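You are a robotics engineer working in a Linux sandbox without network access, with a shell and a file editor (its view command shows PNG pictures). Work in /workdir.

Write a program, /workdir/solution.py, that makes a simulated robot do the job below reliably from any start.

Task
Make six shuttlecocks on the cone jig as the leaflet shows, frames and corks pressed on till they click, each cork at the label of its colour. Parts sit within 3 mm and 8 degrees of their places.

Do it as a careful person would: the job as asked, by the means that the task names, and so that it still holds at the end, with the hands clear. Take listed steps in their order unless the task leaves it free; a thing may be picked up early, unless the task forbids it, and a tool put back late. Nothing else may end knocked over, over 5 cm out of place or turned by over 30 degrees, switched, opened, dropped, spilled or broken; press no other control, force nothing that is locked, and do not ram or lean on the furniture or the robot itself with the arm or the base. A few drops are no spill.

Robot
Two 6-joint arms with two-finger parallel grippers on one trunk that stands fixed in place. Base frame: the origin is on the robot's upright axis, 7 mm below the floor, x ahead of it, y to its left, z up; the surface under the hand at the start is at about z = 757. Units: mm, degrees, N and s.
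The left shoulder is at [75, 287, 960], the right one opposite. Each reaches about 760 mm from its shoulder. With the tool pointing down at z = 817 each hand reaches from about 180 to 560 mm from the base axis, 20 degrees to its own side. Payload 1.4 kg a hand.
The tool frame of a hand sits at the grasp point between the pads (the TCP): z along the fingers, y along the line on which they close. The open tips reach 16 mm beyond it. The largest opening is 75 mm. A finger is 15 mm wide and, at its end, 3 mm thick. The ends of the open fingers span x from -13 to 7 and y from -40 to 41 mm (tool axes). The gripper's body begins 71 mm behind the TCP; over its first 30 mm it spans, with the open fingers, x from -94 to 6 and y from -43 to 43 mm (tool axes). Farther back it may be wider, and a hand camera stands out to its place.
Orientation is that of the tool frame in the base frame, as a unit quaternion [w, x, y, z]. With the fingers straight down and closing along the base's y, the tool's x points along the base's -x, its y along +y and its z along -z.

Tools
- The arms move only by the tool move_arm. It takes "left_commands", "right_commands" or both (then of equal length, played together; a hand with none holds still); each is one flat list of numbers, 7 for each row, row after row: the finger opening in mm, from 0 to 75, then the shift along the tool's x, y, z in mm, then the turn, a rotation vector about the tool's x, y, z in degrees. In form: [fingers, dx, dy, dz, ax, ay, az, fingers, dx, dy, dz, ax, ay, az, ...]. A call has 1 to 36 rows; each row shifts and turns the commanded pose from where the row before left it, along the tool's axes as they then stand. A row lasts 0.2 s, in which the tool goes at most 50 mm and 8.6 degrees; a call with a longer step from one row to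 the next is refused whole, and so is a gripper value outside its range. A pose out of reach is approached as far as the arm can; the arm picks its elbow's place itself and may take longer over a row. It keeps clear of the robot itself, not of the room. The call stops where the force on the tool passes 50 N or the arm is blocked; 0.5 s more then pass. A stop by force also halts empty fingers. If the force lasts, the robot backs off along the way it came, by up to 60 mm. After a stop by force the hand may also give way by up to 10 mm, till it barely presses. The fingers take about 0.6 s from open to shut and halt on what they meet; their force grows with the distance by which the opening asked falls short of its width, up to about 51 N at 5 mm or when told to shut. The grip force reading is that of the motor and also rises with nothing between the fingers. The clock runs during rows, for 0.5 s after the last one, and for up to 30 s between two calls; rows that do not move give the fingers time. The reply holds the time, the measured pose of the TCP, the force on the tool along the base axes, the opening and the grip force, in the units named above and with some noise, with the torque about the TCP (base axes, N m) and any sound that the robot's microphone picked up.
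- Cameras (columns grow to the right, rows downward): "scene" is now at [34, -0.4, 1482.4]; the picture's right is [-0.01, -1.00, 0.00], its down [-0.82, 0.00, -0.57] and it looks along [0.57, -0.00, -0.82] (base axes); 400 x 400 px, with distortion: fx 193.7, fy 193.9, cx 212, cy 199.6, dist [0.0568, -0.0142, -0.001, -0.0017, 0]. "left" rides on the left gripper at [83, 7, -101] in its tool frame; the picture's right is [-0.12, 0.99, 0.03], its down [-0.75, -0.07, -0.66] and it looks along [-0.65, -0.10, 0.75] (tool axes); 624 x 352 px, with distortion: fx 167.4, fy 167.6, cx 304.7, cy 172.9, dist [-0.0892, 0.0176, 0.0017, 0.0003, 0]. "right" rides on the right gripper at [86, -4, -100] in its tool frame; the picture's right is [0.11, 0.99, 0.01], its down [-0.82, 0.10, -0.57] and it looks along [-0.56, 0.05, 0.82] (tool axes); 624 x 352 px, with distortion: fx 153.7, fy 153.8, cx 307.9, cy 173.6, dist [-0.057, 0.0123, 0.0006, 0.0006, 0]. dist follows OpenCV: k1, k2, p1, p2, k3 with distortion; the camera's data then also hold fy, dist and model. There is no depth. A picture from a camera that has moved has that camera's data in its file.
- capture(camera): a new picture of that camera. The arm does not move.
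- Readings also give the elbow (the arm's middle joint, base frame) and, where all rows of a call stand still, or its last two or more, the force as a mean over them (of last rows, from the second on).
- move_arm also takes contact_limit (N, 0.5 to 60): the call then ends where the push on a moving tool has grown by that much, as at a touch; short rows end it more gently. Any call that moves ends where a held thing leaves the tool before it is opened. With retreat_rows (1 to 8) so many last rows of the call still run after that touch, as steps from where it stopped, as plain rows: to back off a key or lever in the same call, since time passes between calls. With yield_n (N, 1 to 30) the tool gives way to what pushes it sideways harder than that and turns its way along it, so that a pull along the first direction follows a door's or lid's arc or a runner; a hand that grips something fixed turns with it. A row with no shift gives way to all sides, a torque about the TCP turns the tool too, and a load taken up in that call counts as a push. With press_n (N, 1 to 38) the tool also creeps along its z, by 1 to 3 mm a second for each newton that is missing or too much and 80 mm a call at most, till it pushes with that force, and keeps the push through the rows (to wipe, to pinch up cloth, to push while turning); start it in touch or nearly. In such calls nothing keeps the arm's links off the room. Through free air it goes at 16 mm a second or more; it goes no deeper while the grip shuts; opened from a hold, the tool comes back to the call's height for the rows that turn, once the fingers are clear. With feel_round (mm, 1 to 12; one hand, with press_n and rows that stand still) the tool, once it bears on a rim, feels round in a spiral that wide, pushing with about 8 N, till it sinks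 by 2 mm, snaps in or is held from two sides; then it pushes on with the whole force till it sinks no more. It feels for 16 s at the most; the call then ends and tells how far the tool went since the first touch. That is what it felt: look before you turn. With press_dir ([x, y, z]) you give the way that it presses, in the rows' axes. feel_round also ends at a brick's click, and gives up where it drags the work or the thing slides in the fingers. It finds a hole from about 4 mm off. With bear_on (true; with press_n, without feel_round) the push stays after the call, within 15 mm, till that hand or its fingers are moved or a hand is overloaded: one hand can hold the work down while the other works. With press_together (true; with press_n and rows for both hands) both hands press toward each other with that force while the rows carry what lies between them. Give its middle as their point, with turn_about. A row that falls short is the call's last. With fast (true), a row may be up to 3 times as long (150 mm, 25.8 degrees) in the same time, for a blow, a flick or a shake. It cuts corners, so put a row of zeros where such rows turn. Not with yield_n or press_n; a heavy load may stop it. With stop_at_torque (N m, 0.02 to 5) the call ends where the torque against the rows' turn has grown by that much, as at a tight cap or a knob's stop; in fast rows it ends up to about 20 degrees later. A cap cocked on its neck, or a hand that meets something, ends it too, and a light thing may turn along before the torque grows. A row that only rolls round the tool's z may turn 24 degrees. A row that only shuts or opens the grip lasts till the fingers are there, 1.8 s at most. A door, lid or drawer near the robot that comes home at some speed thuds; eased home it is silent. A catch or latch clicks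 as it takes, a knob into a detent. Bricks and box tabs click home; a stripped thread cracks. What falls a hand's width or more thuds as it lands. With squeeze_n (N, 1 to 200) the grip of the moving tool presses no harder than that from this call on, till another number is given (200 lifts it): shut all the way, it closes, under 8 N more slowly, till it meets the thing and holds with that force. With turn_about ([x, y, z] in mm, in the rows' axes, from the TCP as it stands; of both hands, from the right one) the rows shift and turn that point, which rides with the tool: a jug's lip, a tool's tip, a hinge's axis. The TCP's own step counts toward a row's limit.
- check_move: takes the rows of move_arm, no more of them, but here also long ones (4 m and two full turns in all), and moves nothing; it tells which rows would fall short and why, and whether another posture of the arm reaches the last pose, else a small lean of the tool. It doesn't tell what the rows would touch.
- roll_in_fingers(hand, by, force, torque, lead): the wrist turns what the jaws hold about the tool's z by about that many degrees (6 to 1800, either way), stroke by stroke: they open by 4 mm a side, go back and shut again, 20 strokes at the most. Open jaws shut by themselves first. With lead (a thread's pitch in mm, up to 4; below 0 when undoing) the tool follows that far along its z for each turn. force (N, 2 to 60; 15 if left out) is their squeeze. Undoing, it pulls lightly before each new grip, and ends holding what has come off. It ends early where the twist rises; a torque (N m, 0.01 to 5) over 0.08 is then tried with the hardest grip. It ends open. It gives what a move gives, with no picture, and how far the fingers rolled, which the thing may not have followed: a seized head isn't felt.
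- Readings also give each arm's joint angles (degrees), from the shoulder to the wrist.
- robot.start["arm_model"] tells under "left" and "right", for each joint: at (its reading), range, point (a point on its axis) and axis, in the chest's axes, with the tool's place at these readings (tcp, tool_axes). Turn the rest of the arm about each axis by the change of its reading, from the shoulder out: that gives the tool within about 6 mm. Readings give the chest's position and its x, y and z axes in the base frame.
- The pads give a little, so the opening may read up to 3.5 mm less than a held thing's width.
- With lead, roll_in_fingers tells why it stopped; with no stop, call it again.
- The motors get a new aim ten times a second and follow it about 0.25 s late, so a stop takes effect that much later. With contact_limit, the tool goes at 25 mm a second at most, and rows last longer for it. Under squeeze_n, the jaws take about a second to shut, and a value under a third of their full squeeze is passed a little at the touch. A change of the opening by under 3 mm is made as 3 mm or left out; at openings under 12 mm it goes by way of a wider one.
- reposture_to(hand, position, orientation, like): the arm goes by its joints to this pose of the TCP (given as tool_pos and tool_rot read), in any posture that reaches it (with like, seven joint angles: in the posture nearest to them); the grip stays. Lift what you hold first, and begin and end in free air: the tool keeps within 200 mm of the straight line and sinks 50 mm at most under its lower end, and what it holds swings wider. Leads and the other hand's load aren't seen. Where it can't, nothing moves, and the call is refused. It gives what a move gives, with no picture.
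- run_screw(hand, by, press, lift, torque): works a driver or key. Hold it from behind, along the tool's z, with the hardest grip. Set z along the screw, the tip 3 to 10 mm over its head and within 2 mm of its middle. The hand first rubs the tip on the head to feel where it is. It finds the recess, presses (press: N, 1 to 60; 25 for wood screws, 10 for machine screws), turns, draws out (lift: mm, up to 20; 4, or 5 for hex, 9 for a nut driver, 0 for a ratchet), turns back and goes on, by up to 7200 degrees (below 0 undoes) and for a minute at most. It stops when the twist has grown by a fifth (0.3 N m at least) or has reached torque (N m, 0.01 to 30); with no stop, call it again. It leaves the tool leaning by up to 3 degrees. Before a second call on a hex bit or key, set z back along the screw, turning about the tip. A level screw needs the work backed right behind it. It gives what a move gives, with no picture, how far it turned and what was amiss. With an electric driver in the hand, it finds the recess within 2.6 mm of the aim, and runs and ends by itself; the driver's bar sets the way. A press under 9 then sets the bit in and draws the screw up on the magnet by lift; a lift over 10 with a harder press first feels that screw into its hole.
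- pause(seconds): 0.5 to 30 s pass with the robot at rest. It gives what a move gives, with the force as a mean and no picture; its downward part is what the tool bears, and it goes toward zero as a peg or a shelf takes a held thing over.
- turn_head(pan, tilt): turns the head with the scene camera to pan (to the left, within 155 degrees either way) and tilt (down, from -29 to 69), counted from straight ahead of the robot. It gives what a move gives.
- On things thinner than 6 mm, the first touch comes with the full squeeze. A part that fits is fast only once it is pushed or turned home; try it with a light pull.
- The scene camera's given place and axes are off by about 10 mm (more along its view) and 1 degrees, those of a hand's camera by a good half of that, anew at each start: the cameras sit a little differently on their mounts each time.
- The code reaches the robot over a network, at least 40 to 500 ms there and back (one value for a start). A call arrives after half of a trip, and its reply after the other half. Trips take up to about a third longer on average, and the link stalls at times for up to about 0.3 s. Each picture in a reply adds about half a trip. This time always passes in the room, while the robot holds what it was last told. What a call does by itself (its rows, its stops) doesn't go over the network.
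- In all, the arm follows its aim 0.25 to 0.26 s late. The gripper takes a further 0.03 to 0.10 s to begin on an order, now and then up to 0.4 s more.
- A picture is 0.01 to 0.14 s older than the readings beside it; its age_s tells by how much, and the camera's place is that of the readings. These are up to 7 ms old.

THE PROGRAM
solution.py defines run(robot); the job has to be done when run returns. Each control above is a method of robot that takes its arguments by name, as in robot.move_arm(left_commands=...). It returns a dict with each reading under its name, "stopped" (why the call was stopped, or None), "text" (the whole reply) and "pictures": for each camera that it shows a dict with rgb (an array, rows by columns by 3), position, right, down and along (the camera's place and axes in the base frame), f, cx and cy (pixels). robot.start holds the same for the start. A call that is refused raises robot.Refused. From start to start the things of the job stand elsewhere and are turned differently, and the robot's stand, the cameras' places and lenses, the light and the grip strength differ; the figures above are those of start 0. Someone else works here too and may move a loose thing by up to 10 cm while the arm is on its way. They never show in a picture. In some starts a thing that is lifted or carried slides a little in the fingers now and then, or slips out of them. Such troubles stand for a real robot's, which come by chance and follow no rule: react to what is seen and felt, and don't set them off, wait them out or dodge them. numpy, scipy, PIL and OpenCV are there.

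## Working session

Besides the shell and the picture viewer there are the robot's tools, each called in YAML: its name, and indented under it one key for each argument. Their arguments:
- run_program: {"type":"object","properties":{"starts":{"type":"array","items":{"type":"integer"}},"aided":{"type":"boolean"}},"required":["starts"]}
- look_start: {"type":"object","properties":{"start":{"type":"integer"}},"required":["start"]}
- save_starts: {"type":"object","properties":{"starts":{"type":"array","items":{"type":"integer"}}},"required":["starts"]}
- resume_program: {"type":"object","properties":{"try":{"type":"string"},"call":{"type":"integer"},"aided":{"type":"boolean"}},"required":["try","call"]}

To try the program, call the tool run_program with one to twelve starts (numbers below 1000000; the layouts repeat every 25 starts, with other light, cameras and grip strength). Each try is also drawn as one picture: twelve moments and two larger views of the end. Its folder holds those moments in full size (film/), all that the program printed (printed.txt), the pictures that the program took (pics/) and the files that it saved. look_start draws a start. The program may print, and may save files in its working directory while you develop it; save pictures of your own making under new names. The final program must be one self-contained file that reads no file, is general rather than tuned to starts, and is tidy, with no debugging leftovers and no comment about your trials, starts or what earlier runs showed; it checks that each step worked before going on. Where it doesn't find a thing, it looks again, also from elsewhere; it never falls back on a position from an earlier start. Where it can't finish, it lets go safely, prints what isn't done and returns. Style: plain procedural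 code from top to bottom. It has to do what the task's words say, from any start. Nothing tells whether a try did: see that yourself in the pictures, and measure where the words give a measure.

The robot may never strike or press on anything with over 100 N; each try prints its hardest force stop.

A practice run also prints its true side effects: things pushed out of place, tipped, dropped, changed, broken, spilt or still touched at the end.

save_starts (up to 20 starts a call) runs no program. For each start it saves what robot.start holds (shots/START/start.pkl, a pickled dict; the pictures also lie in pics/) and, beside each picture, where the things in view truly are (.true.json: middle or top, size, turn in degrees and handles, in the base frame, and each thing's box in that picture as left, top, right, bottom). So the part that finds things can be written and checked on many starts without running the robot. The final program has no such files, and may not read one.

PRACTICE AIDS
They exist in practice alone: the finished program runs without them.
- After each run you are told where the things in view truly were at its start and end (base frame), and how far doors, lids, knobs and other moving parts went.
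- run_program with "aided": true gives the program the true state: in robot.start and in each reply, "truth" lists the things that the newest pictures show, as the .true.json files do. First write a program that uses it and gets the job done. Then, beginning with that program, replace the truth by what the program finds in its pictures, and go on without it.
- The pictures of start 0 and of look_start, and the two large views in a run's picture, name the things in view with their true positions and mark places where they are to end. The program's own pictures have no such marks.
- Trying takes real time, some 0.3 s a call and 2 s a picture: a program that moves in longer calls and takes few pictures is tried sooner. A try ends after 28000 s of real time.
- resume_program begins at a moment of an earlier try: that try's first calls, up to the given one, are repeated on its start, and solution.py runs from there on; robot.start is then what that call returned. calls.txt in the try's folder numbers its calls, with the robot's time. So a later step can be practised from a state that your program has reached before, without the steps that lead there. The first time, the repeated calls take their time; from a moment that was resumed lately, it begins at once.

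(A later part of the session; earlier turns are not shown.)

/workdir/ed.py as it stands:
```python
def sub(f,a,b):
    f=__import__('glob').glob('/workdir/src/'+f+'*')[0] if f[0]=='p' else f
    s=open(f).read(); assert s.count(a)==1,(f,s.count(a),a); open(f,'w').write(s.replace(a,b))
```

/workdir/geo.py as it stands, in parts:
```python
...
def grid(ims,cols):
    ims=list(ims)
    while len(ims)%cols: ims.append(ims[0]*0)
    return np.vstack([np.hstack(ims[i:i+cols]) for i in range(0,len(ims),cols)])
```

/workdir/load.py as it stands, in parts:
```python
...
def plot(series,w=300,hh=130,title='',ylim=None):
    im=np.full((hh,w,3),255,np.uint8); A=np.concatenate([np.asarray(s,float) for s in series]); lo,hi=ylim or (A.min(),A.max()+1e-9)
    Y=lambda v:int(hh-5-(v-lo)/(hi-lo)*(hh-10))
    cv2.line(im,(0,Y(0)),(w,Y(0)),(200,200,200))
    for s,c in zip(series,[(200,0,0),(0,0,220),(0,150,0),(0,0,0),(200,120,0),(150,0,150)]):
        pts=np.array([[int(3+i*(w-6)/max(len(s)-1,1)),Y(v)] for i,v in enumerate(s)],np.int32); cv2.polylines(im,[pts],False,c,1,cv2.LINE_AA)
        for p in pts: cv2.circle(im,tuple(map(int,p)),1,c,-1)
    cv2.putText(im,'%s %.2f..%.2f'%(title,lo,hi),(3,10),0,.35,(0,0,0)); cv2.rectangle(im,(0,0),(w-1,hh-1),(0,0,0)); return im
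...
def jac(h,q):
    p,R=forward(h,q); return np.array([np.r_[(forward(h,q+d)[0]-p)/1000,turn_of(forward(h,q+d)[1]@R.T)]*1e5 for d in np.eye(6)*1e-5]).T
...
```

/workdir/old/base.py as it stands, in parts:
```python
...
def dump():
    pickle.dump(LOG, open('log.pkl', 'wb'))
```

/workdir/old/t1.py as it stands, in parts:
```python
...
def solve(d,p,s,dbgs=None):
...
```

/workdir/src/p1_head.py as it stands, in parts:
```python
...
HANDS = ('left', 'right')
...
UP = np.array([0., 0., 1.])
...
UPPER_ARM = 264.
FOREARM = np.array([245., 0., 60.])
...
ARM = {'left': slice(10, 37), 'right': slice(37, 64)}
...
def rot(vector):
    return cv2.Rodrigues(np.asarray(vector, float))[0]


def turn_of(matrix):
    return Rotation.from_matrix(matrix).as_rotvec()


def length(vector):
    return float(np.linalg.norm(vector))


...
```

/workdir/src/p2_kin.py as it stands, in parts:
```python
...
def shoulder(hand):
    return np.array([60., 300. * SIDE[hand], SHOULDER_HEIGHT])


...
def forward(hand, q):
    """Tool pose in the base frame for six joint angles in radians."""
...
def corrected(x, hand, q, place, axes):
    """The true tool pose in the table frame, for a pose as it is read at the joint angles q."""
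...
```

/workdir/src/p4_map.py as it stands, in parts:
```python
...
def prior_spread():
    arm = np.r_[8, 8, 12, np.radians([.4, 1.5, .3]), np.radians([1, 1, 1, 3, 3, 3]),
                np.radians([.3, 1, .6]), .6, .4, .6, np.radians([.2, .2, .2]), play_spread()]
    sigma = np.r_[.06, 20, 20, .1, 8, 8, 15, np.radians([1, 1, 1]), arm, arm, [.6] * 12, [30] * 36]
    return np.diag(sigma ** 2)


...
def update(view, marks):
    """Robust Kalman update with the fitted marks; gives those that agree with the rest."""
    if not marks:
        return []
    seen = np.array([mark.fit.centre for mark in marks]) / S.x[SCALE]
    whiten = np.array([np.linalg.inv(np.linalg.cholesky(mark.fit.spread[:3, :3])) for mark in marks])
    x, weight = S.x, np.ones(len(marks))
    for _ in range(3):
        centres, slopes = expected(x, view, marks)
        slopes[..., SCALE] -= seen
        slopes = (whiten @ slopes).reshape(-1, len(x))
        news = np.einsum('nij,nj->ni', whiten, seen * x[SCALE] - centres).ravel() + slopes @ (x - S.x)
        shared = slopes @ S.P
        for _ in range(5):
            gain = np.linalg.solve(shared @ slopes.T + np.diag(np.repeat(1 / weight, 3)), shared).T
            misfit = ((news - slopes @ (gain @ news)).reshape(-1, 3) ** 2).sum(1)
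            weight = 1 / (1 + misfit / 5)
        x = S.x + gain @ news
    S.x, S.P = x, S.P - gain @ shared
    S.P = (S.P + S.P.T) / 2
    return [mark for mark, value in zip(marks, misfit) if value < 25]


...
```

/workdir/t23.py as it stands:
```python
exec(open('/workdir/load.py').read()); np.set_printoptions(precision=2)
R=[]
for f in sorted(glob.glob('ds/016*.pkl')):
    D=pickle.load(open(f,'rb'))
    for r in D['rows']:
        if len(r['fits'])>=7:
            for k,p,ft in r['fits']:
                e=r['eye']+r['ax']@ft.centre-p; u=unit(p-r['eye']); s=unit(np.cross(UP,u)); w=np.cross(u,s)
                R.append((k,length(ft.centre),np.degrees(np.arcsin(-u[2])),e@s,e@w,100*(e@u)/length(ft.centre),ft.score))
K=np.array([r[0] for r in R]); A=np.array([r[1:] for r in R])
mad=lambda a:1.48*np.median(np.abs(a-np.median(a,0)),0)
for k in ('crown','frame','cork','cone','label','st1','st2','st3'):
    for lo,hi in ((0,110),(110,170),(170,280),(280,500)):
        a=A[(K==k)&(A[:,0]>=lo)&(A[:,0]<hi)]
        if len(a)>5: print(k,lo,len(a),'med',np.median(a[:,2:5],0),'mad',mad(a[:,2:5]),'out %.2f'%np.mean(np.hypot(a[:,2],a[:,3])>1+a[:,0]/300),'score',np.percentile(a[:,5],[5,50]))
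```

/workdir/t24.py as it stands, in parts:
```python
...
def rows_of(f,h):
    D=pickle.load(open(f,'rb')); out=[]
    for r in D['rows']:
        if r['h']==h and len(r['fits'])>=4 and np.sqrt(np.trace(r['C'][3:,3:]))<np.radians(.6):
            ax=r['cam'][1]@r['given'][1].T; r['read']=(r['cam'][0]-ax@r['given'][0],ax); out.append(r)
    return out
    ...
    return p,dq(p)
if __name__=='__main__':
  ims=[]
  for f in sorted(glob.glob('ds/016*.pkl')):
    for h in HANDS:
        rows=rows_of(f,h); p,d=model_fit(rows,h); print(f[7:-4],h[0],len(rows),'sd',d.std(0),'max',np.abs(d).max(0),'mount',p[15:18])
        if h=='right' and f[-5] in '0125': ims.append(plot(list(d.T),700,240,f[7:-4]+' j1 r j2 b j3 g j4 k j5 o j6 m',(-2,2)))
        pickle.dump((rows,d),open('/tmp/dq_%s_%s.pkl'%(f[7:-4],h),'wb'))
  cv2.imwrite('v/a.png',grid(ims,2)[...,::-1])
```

View /workdir/v/a.png

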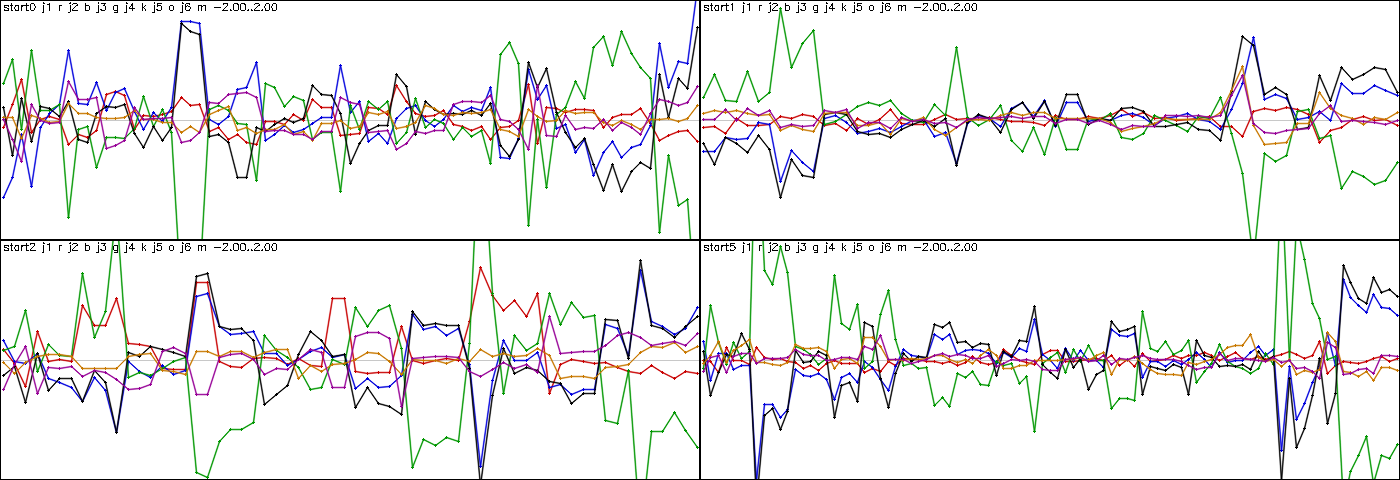

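```bash
cd /workdir && python3 - <<'EOF'
from ed import sub
sub('p1',"""    'crown': [('skirt', 32., 2., 22., 27.7, .6, .6), ('drum', 21.4, 27.7, 21.4, 36.6, .7, 1.),
              ('drum', 17.1, 36.6, 17.1, 40., .8, 1.), ('well', 12.2, 32.4, 12.2, 40., .5, 0.)],""",
"""    'crown': [('skirt', 31.3, 2.8, 21.5, 27.9, .6, .6), ('drum', 20.9, 27.9, 20.9, 36.6, .7, 1.),
              ('drum', 16.7, 36.6, 16.7, 39.9, .8, 1.), ('well', 11.9, 32.5, 11.9, 39.9, .5, 0.)],""")
sub('p1',"[('drum', 13.4, 0., 13.4, 5.7, -.05, .6), ('dome', 13.15, 5.7, 13.15, 9.85, .9, .9)]","[('drum', 13.33, .05, 13.33, 5.73, -.05, .6), ('dome', 13.08, 5.73, 13.08, 9.86, .9, .9)]")
sub('p1',"[('skirt', 27., 0., 15.8, 28.6, .15, .15), ('drum', 15.8, 28.6, 15.8, 33.6, .1, .7)]","[('skirt', 26.8, .3, 15.65, 28.6, .15, .15), ('drum', 15.65, 28.6, 15.65, 33.6, .1, .7)]")
sub('p1',"LABEL_HALF = (11.3, 35.3)\nTEXT_HALF = (7., 31.)","LABEL_HALF = (11.15, 34.85)\nTEXT_HALF = (6.9, 30.6)")
sub('p3',"(.02 * distance) ** 2","(.012 * distance) ** 2")
EOF
(python3 ds.py 016_start{0,1,2,3} & python3 ds.py 016_start{4,5,7,8}; wait) >/dev/null; python3 t23.py | awk '{print $1,$2,$3,$5,$6,$7,$8,$9,$10,$11,$12}' | cut -c1-62
cat > t25.py <<'EOF'
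exec(open('/workdir/t24.py').read().split("if __name__")[0])
def cart_fit(rows,h,extra):
    mp,ma=rows[0]['mount']; global UPPER_ARM,FOREARM
    def res(p):
        x=np.zeros(112); x[ARM[h]][:21]=p[:21]; o=[]
        for r in rows:
            q=r['q']; x[ARM[h]][21:27]=extra(r,p[23:]); pl,ax=corrected(x,h,q,*r['read']); sw=rot([0,0,q[0]]); pl=pl+p[21]*(sw@rot([0,q[1],0]))[:,2]+p[22]*(sw@rot([0,q[1]+q[2]-np.pi/2,0]))[:,0]
            o.append(np.r_[r['eye']-pl-ax@(mp+p[15:18]),turn_of(r['ax']@(ax@rot(p[18:21])@ma).T)])
        return np.array(o)
    sg=np.r_[np.sqrt(np.diag(prior_spread()))[ARM[h]][:21],LINK,LINK,np.radians([.5]*8)]; p=np.zeros(len(sg)); W=[]
    for r in rows:
        J=jac(h,r['q']); J[:3]=J[:3]*1000+np.cross(J[3:].T,r['read'][1]@mp).T; r['J']=J
        W.append(np.linalg.inv(np.linalg.cholesky(r['C']+J@np.diag(np.radians([.5,.04,.04,.08,.08,.1])**2)@J.T)))
    W=np.array(W)
    for it in range(4):
        r0=res(p); J=W@np.stack([(res(p+s)-r0)*100 for s in np.diag(sg*.01)],-1); J=J.reshape(-1,len(sg)); r0=np.einsum('nij,nj->ni',W,r0); k=np.repeat(1/(1+(r0**2).sum(1)/12),6) if it else np.ones(r0.size); r0=r0.ravel()
        p=p-sg*np.linalg.solve(J.T*k@J+np.eye(len(sg)),J.T*k@r0+p/sg)
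    R=res(p); chi=(np.einsum('nij,nj->ni',W,R)**2).sum(1)
    Q=np.diag(np.radians([1,.3,.3,.5,.5,.5])**2); dq=np.degrees([Q@r['J'].T@np.linalg.solve(r['C']+r['J']@Q@r['J'].T,e) for r,e in zip(rows,R)])
    return p,dq,chi
if __name__=='__main__':
  ims=[]
  for f in sorted(glob.glob('ds/016*.pkl')):
    for h in HANDS:
        rows=rows_of(f,h); LINK=1e-3; p,d,chi0=cart_fit(rows,h,lambda r,p:0); LINK=2; p,d,chi=cart_fit(rows,h,lambda r,p:0)
        print(f[7:-4],h[0],'chi %.1f %.1f'%(chi0.mean(),chi.mean()),'sd',d.std(0),'mount',p[15:18],'link',p[21:23])
        if f[-5]+h[0] in('0r','2r','7l','5r','8r','1r'): ims.append(plot(list(d.T),700,200,f[7:-4]+h+' j1 r j2 b j3 g j4 k j5 o j6 m',(-1.2,1.2)))
        pickle.dump((rows,d),open('/tmp/dq_%s_%s.pkl'%(f[7:-4],h),'wb'))
  cv2.imwrite('v/a.png',grid(ims,2)[...,::-1])
EOF
python3 t25.py
```

```text
crown 110 123 [ 0.02 -0.07 0.45] mad [0.17 0.13 0.69]
crown 170 136 [ 0.04 -0.15 0.33] mad [0.24 0.19 0.53]
crown 280 255 [ 0. -0.08 0.38] mad [0.31 0.22 0.81]
frame 110 92 [0.02 0.06 0.36] mad [0.2 0.19 0.25] out
frame 170 331 [0.05 0.03 0.18] mad [0.24 0.2 0.34] out
frame 280 528 [-0.03 -0.02 -0.17] mad [0.28 0.21 0.51] out
cork 110 31 [ 0.07 -0.02 -0.3 ] mad [0.21 0.17
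cork 170 190 [0.05 0.1 0.28] mad [0.27 0.23 0.74] out
cork 280 504 [-0.06 0.1 0.73] mad [0.31 0.22 0.82] out
cone 0 20 [0.14 0.02 1.21] mad [0.11 0.12 0.71] out
cone 110 83 [0.21 0.07 1.31] mad [0.21 0.21 2.15] out
cone 170 355 [-0.02 0.05 0.12] mad [0.3 0.26 1.63] out
cone 280 405 [-0.23 -0.28 0.26] mad [0.45 0.36 1.67] out
label 110 68 [0.03 0.02 0.41] mad [0.12 0.18 0.26] out
label 170 751 [0.05 0.01 0.14] mad [0.15 0.17 0.64] out
label 280 535 [ 0.07 0.04 -1.31] mad [0.19 0.17 1.49]
st1 110 155 [-0.02 -0.03 -0.04] mad [0.22 0.19 0.53] out
st1 170 472 [-0.03 -0.04 -0.06] mad [0.32 0.22 0.73] out
st1 280 322 [-0.01 -0.02 -0.14] mad [0.31 0.15 0.84] out
st2 110 82 [-0. -0.02 0.16] mad [0.22 0.17 0.34] out
st2 170 418 [0.01 0. 0.38] mad [0.3 0.2 0.57] out
st2 280 249 [0.02 0.05 0.26] mad [0.32 0.19 0.67] out
st3 110 12 [ 0.18 -0.02 0.08] mad [0.12 0.05 0.19]
st3 170 124 [-0.11 0.05 -0.06] mad [0.25 0.16 0.53] out
st3 280 46 [-0.08 0.04 0.19] mad [0.35 0.18 0.54] out
start0 l chi 2.4 2.1 sd [0.09 0.06 0.07 0.08 0.07 0.09] mount [0.21 0.12 0.29] link [0.81 1.85]
start0 r chi 26.9 20.9 sd [0.19 0.17 0.17 0.3  0.1  0.21] mount [0.88 1.05 0.12] link [ 4.16 -2.25]
start1 l chi 3.2 3.2 sd [0.1  0.06 0.07 0.13 0.12 0.11] mount [-0.05  0.11 -0.09] link [0.37 0.35]
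start1 r chi 2.5 2.5 sd [0.08 0.07 0.1  0.1  0.09 0.08] mount [ 0.6  -0.08 -0.15] link [ 0.27 -0.78]
start2 l chi 2.8 2.7 sd [0.09 0.07 0.08 0.13 0.1  0.09] mount [0.4  0.3  0.32] link [-0.3  1.1]
start2 r chi 20.4 17.5 sd [0.46 0.07 0.14 0.19 0.12 0.15] mount [ 1.11 -0.58 -0.28] link [-1.01 -3.56]
start3 l chi 1.6 1.5 sd [0.07 0.07 0.07 0.06 0.08 0.07] mount [ 0.5   0.22 -0.21] link [0.42 0.62]
start3 r chi 2.5 2.4 sd [0.07 0.06 0.07 0.11 0.1  0.09] mount [ 0.03 -0.04  0.19] link [-0.21 -0.78]
start4 l chi 1.6 1.6 sd [0.07 0.06 0.07 0.06 0.07 0.07] mount [0.32 0.27 0.14] link [0.3  0.16]
start4 r chi 2.4 2.4 sd [0.06 0.06 0.07 0.1  0.09 0.08] mount [ 0.11  0.   -0.3 ] link [-0.31 -0.42]
start5 l chi 1.2 1.2 sd [0.1  0.04 0.05 0.08 0.08 0.06] mount [ 0.22  0.12 -0.03] link [ 0.21 -0.68]
start5 r chi 3.8 3.7 sd [0.07 0.06 0.08 0.12 0.13 0.08] mount [ 0.44  0.02 -0.19] link [-0.19 -0.42]
start7 l chi 45.9 36.3 sd [0.19 0.26 0.37 0.31 0.17 0.21] mount [0.5  0.64 0.05] link [-8.06 -1.23]
start7 r chi 9.4 8.2 sd [0.1  0.14 0.06 0.18 0.11 0.13] mount [ 1.21  0.14 -0.27] link [ 0.26 -3.51]
start8 l chi 2.3 2.2 sd [0.11 0.09 0.07 0.11 0.08 0.08] mount [ 0.07  0.2  -0.12] link [0.48 0.95]
start8 r chi 3.4 3.2 sd [0.13 0.08 0.08 0.13 0.15 0.14] mount [ 0.41  0.13 -0.08] link [-0.56 -1.91]
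```

View /workdir/v/a.png

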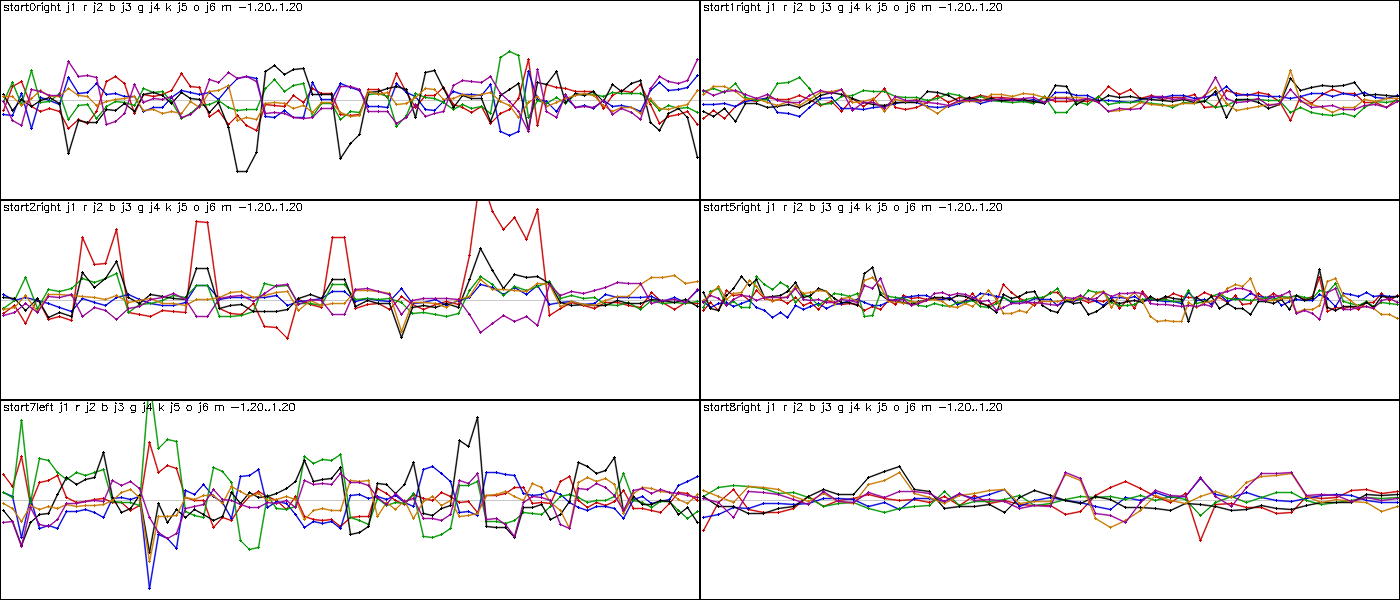

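```bash
cd /workdir && cat > t26.py <<'EOF'
exec(open('/workdir/load.py').read()); np.set_printoptions(precision=2)
for n in ('start2_right','start7_left'):
    rows,d=pickle.load(open(f'/tmp/dq_{n}.pkl','rb')); print(n); last=None
    for r,e in zip(rows,d):
        q=np.degrees(r['q'])
        if last is None or length(q-last)>15: print(r['i'],len(r['fits']),q.round().astype(int),e,(r['held'] or ''))
        last=q
EOF
python3 t26.py | sed 's/[][]//g; s/  */ /g'
```

```text
start2_right
16 15 9 16 90 64 2 14 -0.17 0.07 -0.1 0.03 -0.12 -0.2 
18 15 29 32 76 62 0 0 -0.07 -0.01 -0.01 0.01 -0.09 -0.16 
20 16 30 5 122 36 -8 -25 -0.3 0.03 0.29 -0.13 0.06 -0.05 
22 12 1 29 91 55 1 19 0.02 -0. -0.11 0.02 -0.14 -0.16 
45 15 15 29 103 26 -1 -4 -0.25 -0.05 0.13 -0.23 0.07 0.05 
53 10 26 65 35 58 -1 -4 0.8 0.02 0.28 0.34 0.05 -0.21 crown
115 15 4 28 104 33 -1 -4 -0.16 0.07 -0.15 0.03 -0.04 -0.1 
123 9 31 48 64 53 -1 -3 -0.14 -0.07 -0.01 0.05 -0.04 0.03 crown
161 5 5 67 34 48 -1 -4 0.99 0.18 0.19 0.4 0.01 -0.21 
175 10 25 51 55 43 -1 -4 -0.11 0.01 -0.21 -0.1 0.04 0.02 frame
221 8 7 1 137 28 -1 -4 -0.33 0.03 0.2 -0.15 0.05 0.08 
229 12 31 46 61 57 -1 -4 0. -0.01 -0.05 0.02 -0.14 -0.06 frame
244 6 14 65 38 51 -1 -4 0.79 0.11 0.19 0.25 -0.05 -0.19 
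255 7 40 49 58 46 -1 -4 -0.11 -0.02 0. -0.08 0.12 0.13 frame
296 4 -2 31 108 14 -1 -4 0.04 0.14 -0.03 -0.47 -0.4 -0.18 
304 9 26 55 46 51 -1 -4 -0.06 -0.05 -0.17 -0.09 -0.04 -0.01 cork
357 9 25 58 35 60 -1 -4 0.56 0.04 0.12 0.25 0.05 -0.18 
367 6 34 68 25 52 -1 -4 1.59 0.2 0.29 0.65 0.26 -0.42 cork
449 8 41 15 105 46 0 -4 -0.19 -0.06 0.23 0.21 0.19 0.19 
485 7 31 46 61 58 -1 -4 -0.1 -0.04 0.02 -0.03 -0.08 0.06 cork
511 8 40 54 49 54 0 -3 -0.03 0.03 -0.06 -0. 0.05 0.22 cork
535 5 47 64 33 48 -1 -4 0.1 0.04 -0. 0.01 0.28 -0.04 cork
start7_left
7 11 -9 16 90 64 -2 -14 0.32 0.09 0.09 -0.13 -0.05 -0.28 
9 16 -29 33 74 62 0 0 0.17 0.05 0.03 -0.27 -0.1 -0.27 
11 16 -30 5 123 34 8 24 0.55 -0.48 1.01 -0.57 -0.27 -0.58 
13 12 -1 29 90 55 -1 -18 -0.06 0.01 -0.04 -0.28 -0.07 -0.09 
26 12 -47 28 104 32 -3 2 0.22 -0.36 0.53 -0.18 -0.11 -0.31 
34 11 -17 59 47 58 -3 1 0.03 -0.14 0.26 0.28 -0.06 -0.05 crown
54 7 -26 54 56 41 -3 2 -0.03 0.02 -0.01 0.03 -0.01 0.24 crown
81 9 -48 -2 153 -21 -2 3 0.73 -1.12 1.53 -0.66 -0.78 -0.22 
107 11 -46 20 117 26 -4 2 0.34 -0.43 0.65 -0.04 -0.21 -0.41 
115 10 -20 36 86 41 -3 2 0.03 0.12 -0.15 -0.22 0.03 -0.1 crown
123 10 13 3 137 22 -3 1 -0.35 0.04 0.41 -0.26 0.06 0.13 
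131 11 -30 45 71 47 -3 2 -0.09 0.29 -0.51 -0.04 0.11 -0.06 crown
139 10 -3 23 111 29 -4 1 0.04 -0.09 0.06 0.04 -0.01 -0.03 
149 12 -39 64 36 63 -4 2 -0.21 -0.34 0.55 0.5 -0.24 0.25 crown
161 4 3 42 80 36 -3 1 -0.22 0.05 -0.22 -0.43 0.24 0.22 
169 7 -16 54 49 56 -4 1 0.15 0.04 0.02 0.2 -0.21 0.03 frame
188 8 -62 54 58 42 -4 2 0.02 0.39 -0.46 -0.17 -0.02 -0.24 
197 8 -26 60 38 56 -3 2 -0.03 -0.16 0.18 0.75 -0.2 0.25 frame
258 7 -53 52 61 49 -4 2 0.05 0.35 -0.27 -0.34 0.06 -0.25 
267 9 -19 35 83 45 -4 2 0.15 0.08 -0.16 -0.1 -0.01 -0.03 frame
346 6 -57 42 87 30 -4 2 0.23 0.07 0.04 -0.19 -0.13 -0.31 
354 5 -16 54 50 55 -4 2 -0.01 -0.1 0.03 0.47 0.22 0.15 cork
386 5 -56 35 100 15 -4 2 0.12 -0.24 0.33 -0.14 -0.17 -0.13 
394 5 -26 53 53 45 -4 2 -0.11 0. -0.01 0.04 0.08 0.12 cork
485 7 -19 34 84 45 -4 2 0.09 0.19 -0.13 -0.18 0.01 0.08 cork
```

```bash
cd /workdir && sed -i 's/np.radians(\[.5\]\*8)\]/np.radians([.7]*globals().get("NE",1))]/' t25.py && cat > t27.py <<'EOF'
exec(open('/workdir/t25.py').read().split("\nif __name__")[0])
LINK=1e-3
Q0=np.radians([0,40,70,40,0,0]); QS=np.radians([30,25,40,20,20,30])
def poly(n):
    return lambda r,p:(p.reshape(n,6)*np.array([((r['q']-Q0)/QS)**k/k for k in range(1,n+1)])).sum(0)
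def cross(r,p): return p.reshape(6,4)@((r['q']-Q0)/QS)[:4]
for n,h in (('7','left'),('0','right'),('2','right'),('7','right')):
    rows=rows_of(f'ds/016_start{n}.pkl',h)
    for name,f,NE in (('lin',poly(1),6),('cub',poly(3),18),('cross',cross,24)):
        p,d,chi=cart_fit(rows,h,f); print(n,h,name,'chi %.1f %.1f'%(chi.mean(),np.median(chi)),d.std(0),np.degrees(p[23:]) if name=='lin' else '')
    print('   base',p[:3],np.degrees(p[3:6]),'joints',np.degrees(p[6:12]),'sag',np.degrees(p[12:15]),'mount',p[15:18],np.degrees(p[18:21]))
    E=np.array([np.r_[r['read'][0]-forward(h,r['q'])[0],np.degrees(turn_of(r['read'][1]@forward(h,r['q'])[1].T))] for r in rows]); print('   fk',E.mean(0),E.std(0))
EOF
python3 t27.py
```

```text
7 left lin chi 33.0 19.3 [0.22 0.22 0.35 0.27 0.2  0.26] [-0.14 -0.48 -1.01  0.63 -0.11 -0.32]
7 left cub chi 26.0 13.9 [0.19 0.2  0.31 0.22 0.17 0.23] 
7 left cross chi 13.1 6.5 [0.27 0.18 0.16 0.19 0.2  0.22] 
   base [ 4.67 -1.58  0.16] [-0.19 -0.6  -0.09] joints [-1.07  4.62 -6.74  8.    3.39 -0.15] sag [-0.01 -1.37  0.37] mount [ 1.3  -0.18  0.19] [-0.1  -0.28  0.11]
   fk [ 0.    0.01  0.05 -0.04  0.07 -0.03] [0.32 0.3  0.36 0.04 0.06 0.06]
0 right lin chi 20.6 10.3 [0.17 0.14 0.16 0.32 0.11 0.21] [ 0.2   0.59  0.05 -0.5   0.08  0.27]
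0 right cub chi 19.5 9.8 [0.17 0.15 0.14 0.29 0.11 0.22] 
0 right cross chi 10.1 5.8 [0.13 0.13 0.12 0.22 0.1  0.16] 
   base [ -7.43   1.19 -10.93] [-0.38 -0.08  0.01] joints [-0.03 -3.81  5.35 -7.21 -0.75 -1.08] sag [ 0.09 -0.01  0.04] mount [ 0.06  0.14 -0.03] [-0.19 -0.04 -0.07]
   fk [-0.15 -0.04  0.14  0.01  0.09 -0.07] [0.36 0.46 0.46 0.06 0.07 0.06]
2 right lin chi 15.6 7.2 [0.46 0.06 0.14 0.18 0.13 0.17] [ 0.03  0.41 -0.27  0.02 -0.79 -0.41]
2 right cub chi 9.3 7.1 [0.46 0.05 0.11 0.12 0.14 0.17] 
2 right cross chi 7.3 2.4 [0.29 0.06 0.11 0.11 0.09 0.1 ] 
   base [ 4.57  2.07 -6.41] [-0.01 -0.51 -0.  ] joints [-0.06  2.6  -3.36  5.11  1.8   3.29] sag [-0.7  -0.81  0.03] mount [ 0.2  -0.02 -0.09] [ 0.07 -0.18 -0.  ]
   fk [ 0.25 -0.06  0.   -0.07  0.03  0.05] [0.26 0.27 0.3  0.04 0.05 0.04]
7 right lin chi 8.4 2.8 [0.1  0.14 0.06 0.16 0.12 0.14] [ 0.08  0.24 -0.14 -0.2  -0.33  0.05]
7 right cub chi 6.7 2.8 [0.09 0.12 0.05 0.17 0.11 0.14] 
7 right cross chi 6.1 2.2 [0.09 0.12 0.05 0.15 0.11 0.11] 
   base [-12.78  -1.64  -2.82] [ 0.14 -1.38  0.01] joints [ 0.06  0.65  0.14 -2.81 -0.03 -0.57] sag [ 0.06  0.08 -0.39] mount [0.32 0.02 0.02] [-0.03 -0.03 -0.01]
   fk [ 0.01  0.1   0.2   0.09 -0.02 -0.03] [0.29 0.35 0.43 0.04 0.07 0.05]
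```

```bash
cd /workdir && cat > t28.py <<'EOF'
exec(open('/workdir/t24.py').read().split("if __name__")[0]); np.set_printoptions(precision=1)
for n,h in (('7','left'),('2','right'),('0','right'),('5','right')):
    f=f'ds/016_start{n}.pkl'; z0=pickle.load(open(f,'rb'))['z0']; rows=rows_of(f,h); mp,ma=rows[0]['mount']; last=None; print(n,h); out=[]
    for r in rows:
        q=np.degrees(r['q']); A=r['ax']@ma.T; P=r['eye']-A@mp+z0*UP; sw=rot([0,0,r['q'][0]])
        if last is None or length(q-last)>15: e=(P-r['read'][0])@sw; out.append((q[1],r['i'],q[:4].round().astype(int),'|',e,'%.1f |'%length(e),np.degrees(turn_of(A@r['read'][1].T))@sw))
        last=q
    for o in sorted(out,key=lambda o:o[0])[::2 if n in '05' else 1]: print(*o[1:])
EOF
python3 t28.py | sed 's/[][]//g; s/  */ /g'
```

```text
7 left
81 -48 -2 153 -21 | -0.2 18.6 -20.5 27.7 | 3.2 4.9 1. 
123 13 3 137 22 | -1.8 -4.3 -6.6 8.1 | 3.2 4.7 -0.9
11 -30 5 123 34 | -2.1 12.9 -6.4 14.6 | 3.6 4.8 -0.7
7 -9 16 90 64 | -1.3 5.5 -2.7 6.2 | 3.3 4.5 -1. 
107 -46 20 117 26 | -3.9 18. -8.1 20.1 | 3.8 5.1 -0.8
139 -3 23 111 29 | -1.5 1.6 -5.6 6.0 | 3.4 4.8 -0.6
26 -47 28 104 32 | -4.5 17.4 -8. 19.7 | 3.9 5. -0.8
13 -1 29 90 55 | -0.5 0.1 -0.8 0.9 | 3.2 4.3 -1.4
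9 -29 33 74 62 | -2.9 10.2 -4.1 11.3 | 3.6 4.6 -1.1
485 -19 34 84 45 | -1.8 6.7 -7.3 10.1 | 3.4 5. -0.5
267 -19 35 83 45 | -2.1 7. -6.2 9.6 | 3.5 4.9 -0.5
386 -56 35 100 15 | -6.4 18.9 -14.9 24.9 | 3.9 5.4 0. 
115 -20 36 86 41 | -1.8 6.5 -6.7 9.5 | 3.6 4.8 -0.7
161 3 42 80 36 | -2.9 -2.9 -7.7 8.7 | 3.3 4.9 -0.4
346 -57 42 87 30 | -6.8 20.2 -12.1 24.5 | 3.9 5.3 -0.5
131 -30 45 71 47 | -3. 9.1 -7.4 12.1 | 3.8 5.1 -0.7
258 -53 52 61 49 | -7.4 17.6 -10.9 22.0 | 4. 5.3 -0.7
394 -26 53 53 45 | -7.9 6.2 -12.2 15.8 | 3.6 5.5 0.1
354 -16 54 50 55 | -10.6 4.4 -7.7 13.8 | 3.8 5.7 -0.2
54 -26 54 56 41 | -7.9 6.5 -12.5 16.2 | 3.5 5.5 0.3
188 -62 54 58 42 | -9.6 19.3 -14.5 26.0 | 4. 5.6 -0.3
169 -16 54 49 56 | -9.6 4.8 -9.1 14.0 | 3.3 5.5 -0.3
34 -17 59 47 58 | -11.5 4.6 -6.5 14.0 | 3.5 5.2 -0.7
197 -26 60 38 56 | -14.4 5.7 -10.8 18.9 | 3.4 5.8 -0.1
149 -39 64 36 63 | -15.6 8.6 -8. 19.5 | 3.6 5.6 -0.7
2 right
221 7 1 137 28 | -2.1 -2. -3.4 4.5 | 0.7 2.6 3.2
20 30 5 122 36 | -5.9 -7.9 -4.6 10.9 | 0. 3.2 3.1
449 41 15 105 46 | -7.6 -10.5 -4.4 13.7 | 0. 2.9 3.4
16 9 16 90 64 | -1.1 -3.2 -2.3 4.1 | 0.8 2.6 3. 
115 4 28 104 33 | -1.8 -1.3 -3.4 4.1 | 0.6 2.9 3.2
22 1 29 91 55 | -0.2 0. -1.7 1.7 | 1.2 2.6 3.2
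45 15 29 103 26 | -2.8 -5.2 -5.4 8.0 | 0. 2.8 3.2
296 -2 31 108 14 | -1.8 0.9 -7.6 7.9 | -0.2 2.7 3. 
18 29 32 76 62 | -4. -7.9 -3. 9.3 | 0.4 2.7 3.1
485 31 46 61 58 | -5.5 -9.2 -4.9 11.7 | 0. 2.7 3.3
229 31 46 61 57 | -4.9 -8.5 -4.7 10.9 | 0. 3. 3.3
123 31 48 64 53 | -5.1 -9.4 -4.4 11.6 | 0.1 3. 3.3
255 40 49 58 46 | -6.7 -11.4 -8.7 15.8 | -0.8 3. 3.5
175 25 51 55 43 | -3.4 -8.1 -8.5 12.2 | -0.7 3.2 3.3
511 40 54 49 54 | -6.3 -10.9 -8. 14.9 | -0.6 3.5 3.6
304 26 55 46 51 | -4. -7.8 -7.7 11.7 | -0.5 3.2 3.3
357 25 58 35 60 | -7.8 -1.1 -10.7 13.3 | -0.4 3.5 3.8
535 47 64 33 48 | -8.3 -10.7 -13.2 19.0 | -1.1 3.7 3.5
53 26 65 35 58 | -9.2 1.2 -10.2 13.8 | -0.2 3.4 4. 
244 14 65 38 51 | -7.9 4.2 -11.5 14.6 | -0.3 3.5 3.9
161 5 67 34 48 | -8.3 9. -14.6 19.1 | -0.3 4.2 4.2
367 34 68 25 52 | -11.6 8.7 -17.1 22.4 | -0.8 4.1 4.7
0 right
269 17 2 128 24 | -0.3 6.5 8.8 11.0 | -0.1 -5.8 -1.3
350 11 6 131 33 | 1.5 6. 3.6 7.1 | -0.4 -5.7 -1. 
16 9 16 91 65 | -0.6 3.1 2.9 4.3 | -0.4 -5.9 -1.2
115 23 17 118 39 | 2.6 8.8 1.5 9.3 | -0.6 -5.9 -1.1
296 16 20 112 37 | 1.3 6.6 3.6 7.6 | -0.5 -5.6 -1.1
18 30 31 77 62 | 2.5 11.2 2.3 11.7 | -0.5 -5.9 -1.2
479 33 41 72 62 | 3.7 11.5 0.9 12.2 | -0.6 -5.7 -1. 
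359 42 52 52 65 | 5.8 13.7 2.6 15.0 | -0.4 -5. -1.2
381 27 52 51 62 | 6.6 9.1 2.7 11.5 | -0.4 -5.2 -0.9
192 27 53 51 61 | 6.4 7.9 2.6 10.5 | -0.3 -5.3 -1. 
502 49 58 41 58 | 7.8 13. 5.2 16.0 | -0.3 -5.5 -1.2
301 14 62 40 71 | 10.5 4.5 -2.2 11.7 | -0.6 -5.3 -0.9
207 23 66 37 51 | 9.6 6.6 5. 12.7 | -0.4 -5.6 -1.1
5 right
1455 4 5 151 -11 | -0.8 -2.1 -7. 7.3 | 0.5 2.2 0.2
900 6 13 128 13 | -1.9 -2.2 -5.1 5.9 | 0.3 2.2 -0. 
596 42 16 129 -4 | -6.5 -9.2 -8.9 14.3 | -0.4 2.8 0.1
1338 8 22 110 10 | -1.9 -2.1 -8. 8.5 | 0.3 2.3 0. 
1431 -18 26 117 15 | -1.1 3.9 -4.2 5.8 | 0.9 2.2 0.1
18 29 32 75 62 | -4.7 -5.6 -3.8 8.2 | -0.2 2.1 -0.2
1340 -3 38 96 32 | -1.3 0. -2.5 2.8 | 0.5 2.4 -0.2
824 8 41 89 12 | -1.4 -2.8 -7.7 8.4 | 0.3 2.7 0.1
1404 -23 45 83 37 | -1.7 4.9 -3.7 6.4 | 1.2 2.3 0. 
27 50 54 62 38 | -8.9 -9.2 -9.8 16.1 | -0.5 3.2 0.1
885 25 56 48 61 | -3.8 -5.9 -4.6 8.4 | -0.1 2.6 -0.1
1439 33 60 41 57 | -6.3 -6.7 -8. 12.2 | -0.4 2.6 -0.2
1463 41 62 39 44 | -5.3 -8.7 -12.2 15.9 | -0.4 3.4 -0.3
832 29 63 40 39 | -4.8 -4.6 -11. 12.9 | -0.3 3. 0.1
606 29 64 42 35 | -5.1 -6.9 -10.3 13.4 | -0.3 2.7 -0. 
```

```bash
cd /workdir && cat > t29.py <<'EOF'
exec(open('/workdir/t24.py').read().split("if __name__")[0]); np.set_printoptions(precision=1)
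import sys
def prep(n,h):
    f=f'ds/{n}.pkl'; rows=rows_of(f,h); mp,ma=rows[0]['mount']; z0=pickle.load(open(f,'rb'))['z0']
    for r in rows:
        J=jac(h,r['q']); r['J0']=J.copy(); J[:3]=J[:3]*1000+np.cross(J[3:].T,r['read'][1]@mp).T; r['J']=J; r['fk']=forward(h,r['q']); r['z0']=z0
        r['W']=np.linalg.inv(np.linalg.cholesky(r['C']+J@np.diag(np.radians([.1,.04,.04,.08,.08,.1])**2)@J.T))
    return rows
def solve(rows,h,model,p0,sg):
    mp,ma=rows[0]['mount']; sg=np.r_[np.radians([1,1,1,4,4,4,.3,1,.6]),.6,.4,.6,np.radians([.2]*3),sg]; p0=np.r_[np.zeros(15),p0]
    def raw(u):
        p=p0+u*sg; o=[]
        for r in rows:
            q=r['q']; loads=np.array([np.sin(q[1]),np.cos(q[1]+q[2]-np.pi/2)-1,np.sin(q[1]+q[2]+q[3])]); dq,dp=model(r,p[15:],p[:6])
            P,A=forward(h,q+p[:6]+np.r_[0,p[6:9]*loads,0,0]+dq); P=P+dp+r['read'][0]-r['fk'][0]-r['z0']*UP; A=A@r['fk'][1].T@r['read'][1]
            o.append(np.r_[r['eye']-P-A@(mp+p[9:12]),turn_of(r['ax']@(A@rot(p[12:15])@ma).T)])
        return np.array(o)
    W=np.array([r['W'] for r in rows]); f=lambda u:np.r_[np.einsum('nij,nj->ni',W,raw(u)).ravel(),u]
    s=least_squares(f,np.zeros(len(sg)),max_nfev=14,diff_step=None,loss='soft_l1',f_scale=2); p=p0+s.x*sg
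    return p,(s.fun[:-len(sg)].reshape(-1,6)**2).sum(1),raw(s.x)
def shift(r,p,_): return 0,p[:3]
if __name__=='__main__':
  for n,h in (('7','left'),('2','right'),('0','right')):
    rows=prep('016_start'+n,h); near=[r for r in rows if 57<np.degrees(r['q'][2])<140]
    for r in rows:
        if not any(r is o for o in near): r['W']=r['W']*1e-3
    p,chi,R=solve(rows,h,shift,[0,0,0],[20,20,20]); print(n,h,'near chi',chi.sum()/len(near),np.degrees(p[:9]),p[15:]); last=None
    for r,e in sorted(zip(rows,R),key=lambda a:a[0]['q'][2]):
        if not any(r is o for o in near) and (last is None or length(np.degrees(r['q']-last))>4):
            sw=rot([0,0,r['q'][0]]); last=r['q']; t=e[:3]-np.cross(e[3:],r['read'][1]@r['mount'][0]); print(r['i'],np.degrees(r['q'][:4]).round().astype(int),'r %.0f'%length(r['read'][0]-shoulder(h)),'|',t@sw,'|',np.degrees(e[3:])@sw,'| c',p[15:]@sw)
EOF
python3 t29.py | sed 's/[][]//g; s/  */ /g'
```

```text
7 left near chi 18.344135332164388 -0.6 -0.7 -0.4 5.2 3.5 -1. 0.8 0.3 3.6 20.3 -7. -9.3
209 -25 63 30 61 r 573 | -11.8 -3.4 1.9 | -0. -0.1 0.1 | c 21.3 2.4 -9.3
149 -39 64 36 63 r 549 | -10.9 -4.2 0.8 | 0.1 0.2 0.1 | c 20.1 7.3 -9.3
197 -26 60 38 56 r 570 | -9.3 -2. 1.8 | -0.1 -0.1 0.2 | c 21.3 2.5 -9.3
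159 -39 63 38 60 r 553 | -10.2 -5. 1. | 0.2 0.1 0.1 | c 20.2 7.2 -9.3
199 -26 61 40 53 r 576 | -8.8 -1.6 2. | -0.1 -0.1 0.1 | c 21.3 2.5 -9.3
44 -16 62 40 60 r 548 | -11.4 -0.2 1.7 | -0.1 -0.2 0.1 | c 21.4 -1. -9.3
153 -39 64 43 56 r 558 | -9.1 -3.7 0.9 | 0.2 0. 0. | c 20.2 7.2 -9.3
186 -16 55 44 60 r 539 | -7.4 -0.5 1.8 | -0.2 -0. 0.1 | c 21.4 -1. -9.3
151 -39 63 44 54 r 559 | -8.6 -3.7 0.9 | 0.1 0.1 0. | c 20.2 7.3 -9.3
367 -16 53 45 59 r 536 | -6.9 -0.3 2.2 | 0.3 0.2 0.2 | c 21.4 -1. -9.3
40 -16 62 46 54 r 554 | -9.2 -0.3 1.6 | -0.1 -0.2 0.1 | c 21.4 -1. -9.3
34 -17 59 47 58 r 535 | -8.6 -0.1 1.6 | -0.1 -0.1 0.1 | c 21.4 -0.9 -9.3
38 -16 62 48 53 r 552 | -8.8 -0.5 1.5 | -0.1 -0.1 0. | c 21.4 -1. -9.3
169 -16 54 49 56 r 538 | -5.6 0.4 1. | -0.3 -0. 0.2 | c 21.4 -1.1 -9.3
175 -16 54 52 52 r 542 | -5. -0.8 2.1 | -0. -0.2 -0. | c 21.4 -1.1 -9.3
394 -26 53 53 45 r 566 | -2.8 -1.6 1.7 | 0.1 -0.5 0.1 | c 21.3 2.5 -9.3
358 -16 53 54 51 r 541 | -5.5 -0.1 2.3 | 0.2 0. 0.3 | c 21.4 -1.1 -9.3
54 -26 54 56 41 r 574 | -2.9 -1.2 1.8 | -0. -0.6 0.2 | c 21.3 2.5 -9.3
128 13 9 141 13 r 312 | 0.2 -0.2 1.4 | -0.1 0.1 0. | c 18.1 -11.5 -9.3
81 -48 -2 153 -21 r 356 | 3. 0.9 1.5 | 0.2 -1.4 -0.2 | c 18.8 10.2 -9.3
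2 right near chi 6.794404680594656 -0.2 -1. 1.1 3.1 1.4 3.2 0.6 0.5 0.5 16.5 -1.2 -4.2
367 34 68 25 52 r 619 | -7.6 19.2 -6.1 | 0.1 0.6 1.5 | c 12.9 -10.3 -4.2
432 34 63 30 50 r 617 | -4.9 14.2 -4.7 | 0.1 0.6 1.1 | c 13.1 -10.1 -4.2
61 25 66 32 59 r 576 | -7.1 10.6 -3.3 | -0. 0.1 0.7 | c 14.4 -8.1 -4.2
375 34 65 32 46 r 621 | -4.4 9.6 -2.8 | -0.1 0.4 0.7 | c 13. -10.2 -4.2
535 47 64 33 48 r 616 | -1.6 2.4 -2.1 | -0.2 0.3 0.3 | c 10.3 -12.9 -4.2
371 34 65 34 46 r 621 | -3.4 10.9 -2.3 | -0.1 0.3 0.9 | c 12.9 -10.3 -4.2
537 47 63 34 46 r 618 | -1.3 1. -1.2 | -0.3 0.2 0.2 | c 10.3 -12.9 -4.2
161 5 67 34 48 r 612 | -7.1 11.8 -4.8 | 0.4 0.7 0.9 | c 16.3 -2.7 -4.2
53 26 65 35 58 r 574 | -5.9 9.5 -2.7 | -0. 0.1 0.7 | c 14.3 -8.3 -4.2
357 25 58 35 60 r 564 | -4.8 7. -2.3 | 0. 0.1 0.5 | c 14.4 -8.1 -4.2
541 48 63 36 46 r 617 | -1.1 0.9 -1. | -0.3 0.2 0.1 | c 10.2 -12.9 -4.2
244 14 65 38 51 r 593 | -6. 9.4 -2.9 | 0.2 0.1 0.6 | c 15.7 -5.2 -4.2
57 25 66 38 53 r 583 | -5. 5.9 -1.5 | -0.1 -0. 0.4 | c 14.4 -8.1 -4.2
552 48 58 39 45 r 612 | -0.6 0.7 -2.6 | -0.3 0.4 0.3 | c 10.2 -12.9 -4.2
55 25 65 40 52 r 582 | -4.3 5.9 -1.5 | -0. -0.1 0.4 | c 14.4 -8.1 -4.2
524 40 54 41 61 r 543 | 0.1 0.4 -0.7 | -0.2 0.3 0.2 | c 11.8 -11.5 -4.2
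304 26 55 46 51 r 567 | -0.7 0.4 0.8 | -0.1 -0.2 0. | c 14.3 -8.2 -4.2
312 26 56 49 49 r 567 | -0.5 0.5 0.5 | -0.1 -0.1 0.1 | c 14.3 -8.2 -4.2
511 40 54 49 54 r 546 | -0.2 0.5 -0.8 | -0.4 0.2 0.2 | c 11.9 -11.5 -4.2
310 26 55 50 47 r 568 | -0.4 0.6 1.4 | -0.2 -0.2 0.1 | c 14.3 -8.2 -4.2
513 40 54 51 52 r 547 | -0.5 0.1 -1. | -0.4 -0. 0.2 | c 11.8 -11.5 -4.2
193 26 50 54 45 r 565 | -0.3 0.7 0.4 | -0. -0.1 0.1 | c 14.3 -8.2 -4.2
269 40 49 56 48 r 546 | -0.7 0. -0.7 | -0.3 -0.2 0.1 | c 11.7 -11.6 -4.2
226 7 6 141 18 r 296 | -0.2 -0.2 -0. | 0.4 0.1 -0.2 | c 16.2 -3.2 -4.2
0 right near chi 2.9356883980138195 0.1 -0.9 0.7 -5.5 -0.7 -1.1 0.5 0.5 0.6 -20.1 1.7 0.6
559 36 59 35 64 r 550 | 8.1 -3.7 -3.1 | -0. 0.3 0.3 | c -15.4 13.1 0.6
532 49 58 36 63 r 551 | 2.8 -1.8 -2.2 | -0.1 -0.2 0.1 | c -12. 16.2 0.6
207 23 66 37 51 r 595 | 9. -2.3 -2.8 | -0.3 -0.5 0.1 | c -17.8 9.5 0.6
51 27 62 38 69 r 517 | 8. -3.6 -3.1 | 0.1 0. 0.3 | c -17.2 10.6 0.6
301 14 62 40 71 r 505 | 9.2 -1.5 -3.2 | -0. -0. 0.2 | c -19.1 6.6 0.6
210 23 66 41 46 r 599 | 7.6 -4.1 -3. | -0.2 -0.3 -0.2 | c -17.8 9.5 0.6
502 49 58 41 58 r 556 | 1. -2.6 -1.5 | -0.1 -0.4 -0. | c -12. 16.2 0.6
542 36 58 41 58 r 555 | 5.6 -4. -2.4 | -0.2 0.2 -0. | c -15.4 13.1 0.6
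123 41 59 44 70 r 494 | 2.7 -2.7 -1.2 | -0.1 -0. 0.1 | c -14. 14.6 0.6
506 49 58 44 55 r 558 | 0.2 -0.3 -1.1 | -0. -0.4 0.1 | c -12. 16.2 0.6
303 15 63 45 67 r 507 | 7.3 -1.6 -2.7 | -0.2 -0.2 0.1 | c -19.1 6.7 0.6
548 36 58 45 55 r 555 | 4.4 -2.4 -1.9 | -0.1 0.1 0.1 | c -15.4 13.1 0.6
469 42 53 45 70 r 491 | 2. -0. -1.1 | -0.1 0.1 0.2 | c -13.9 14.6 0.6
544 36 58 45 54 r 556 | 4. -3.1 -1.8 | -0.2 0.1 -0. | c -15.3 13.2 0.6
59 27 59 45 66 r 508 | 5.7 -2.2 -2.1 | -0.1 0.1 0.2 | c -17.1 10.7 0.6
133 41 59 45 68 r 497 | 2. -0.7 -1.4 | -0.3 0. 0.2 | c -14. 14.6 0.6
205 27 53 46 66 r 509 | 5.3 -2.8 -2. | 0.1 -0.1 0.2 | c -17.1 10.7 0.6
510 48 58 46 53 r 560 | -0.1 0.3 -0.4 | -0.1 -0.2 0. | c -12.1 16.2 0.6
396 27 52 46 66 r 504 | 5.7 -3.1 -2. | 0. 0.2 0.1 | c -17.1 10.7 0.6
546 36 58 46 54 r 556 | 3.9 -2.7 -1.8 | -0.2 0.3 0. | c -15.4 13.1 0.6
306 14 63 47 64 r 513 | 6.9 -1.3 -2.2 | -0.2 -0.1 0. | c -19.1 6.6 0.6
371 41 53 48 68 r 490 | 1.1 0.2 -0.6 | -0.1 0.3 0. | c -14. 14.6 0.6
53 28 61 49 61 r 518 | 4.7 -2.6 -1.6 | -0. -0.1 0.1 | c -17.1 10.8 0.6
129 42 60 49 64 r 502 | 1.1 -1.3 -0.9 | -0.3 -0. 0.1 | c -13.9 14.7 0.6
55 27 60 49 61 r 517 | 4.7 -2.9 -1.8 | -0. -0.1 0.1 | c -17.1 10.7 0.6
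125 42 60 50 64 r 502 | 0.8 -1.2 -0.7 | -0.2 -0.1 0.1 | c -13.9 14.7 0.6
457 42 53 50 66 r 491 | 1. 0.3 -0.4 | -0.2 0.4 0. | c -13.9 14.7 0.6
192 27 53 51 61 r 509 | 4. -2.1 -1.5 | 0. -0. 0.1 | c -17.2 10.6 0.6
359 42 52 52 65 r 490 | -0.3 -0.2 -0.1 | 0.1 0.3 -0.1 | c -13.9 14.6 0.6
194 27 53 54 59 r 509 | 3.1 -1.3 -1. | 0. -0. 0.2 | c -17.1 10.7 0.6
230 36 53 54 49 r 548 | 0.6 -1.3 -0.3 | -0.1 0.1 -0.3 | c -15.4 13.1 0.6
383 27 52 54 59 r 507 | 3. -1.2 -1.2 | -0. 0.2 0.2 | c -17.1 10.7 0.6
216 36 52 55 47 r 555 | 0.2 -1. 0.1 | -0. 0. -0.2 | c -15.3 13.2 0.6
```

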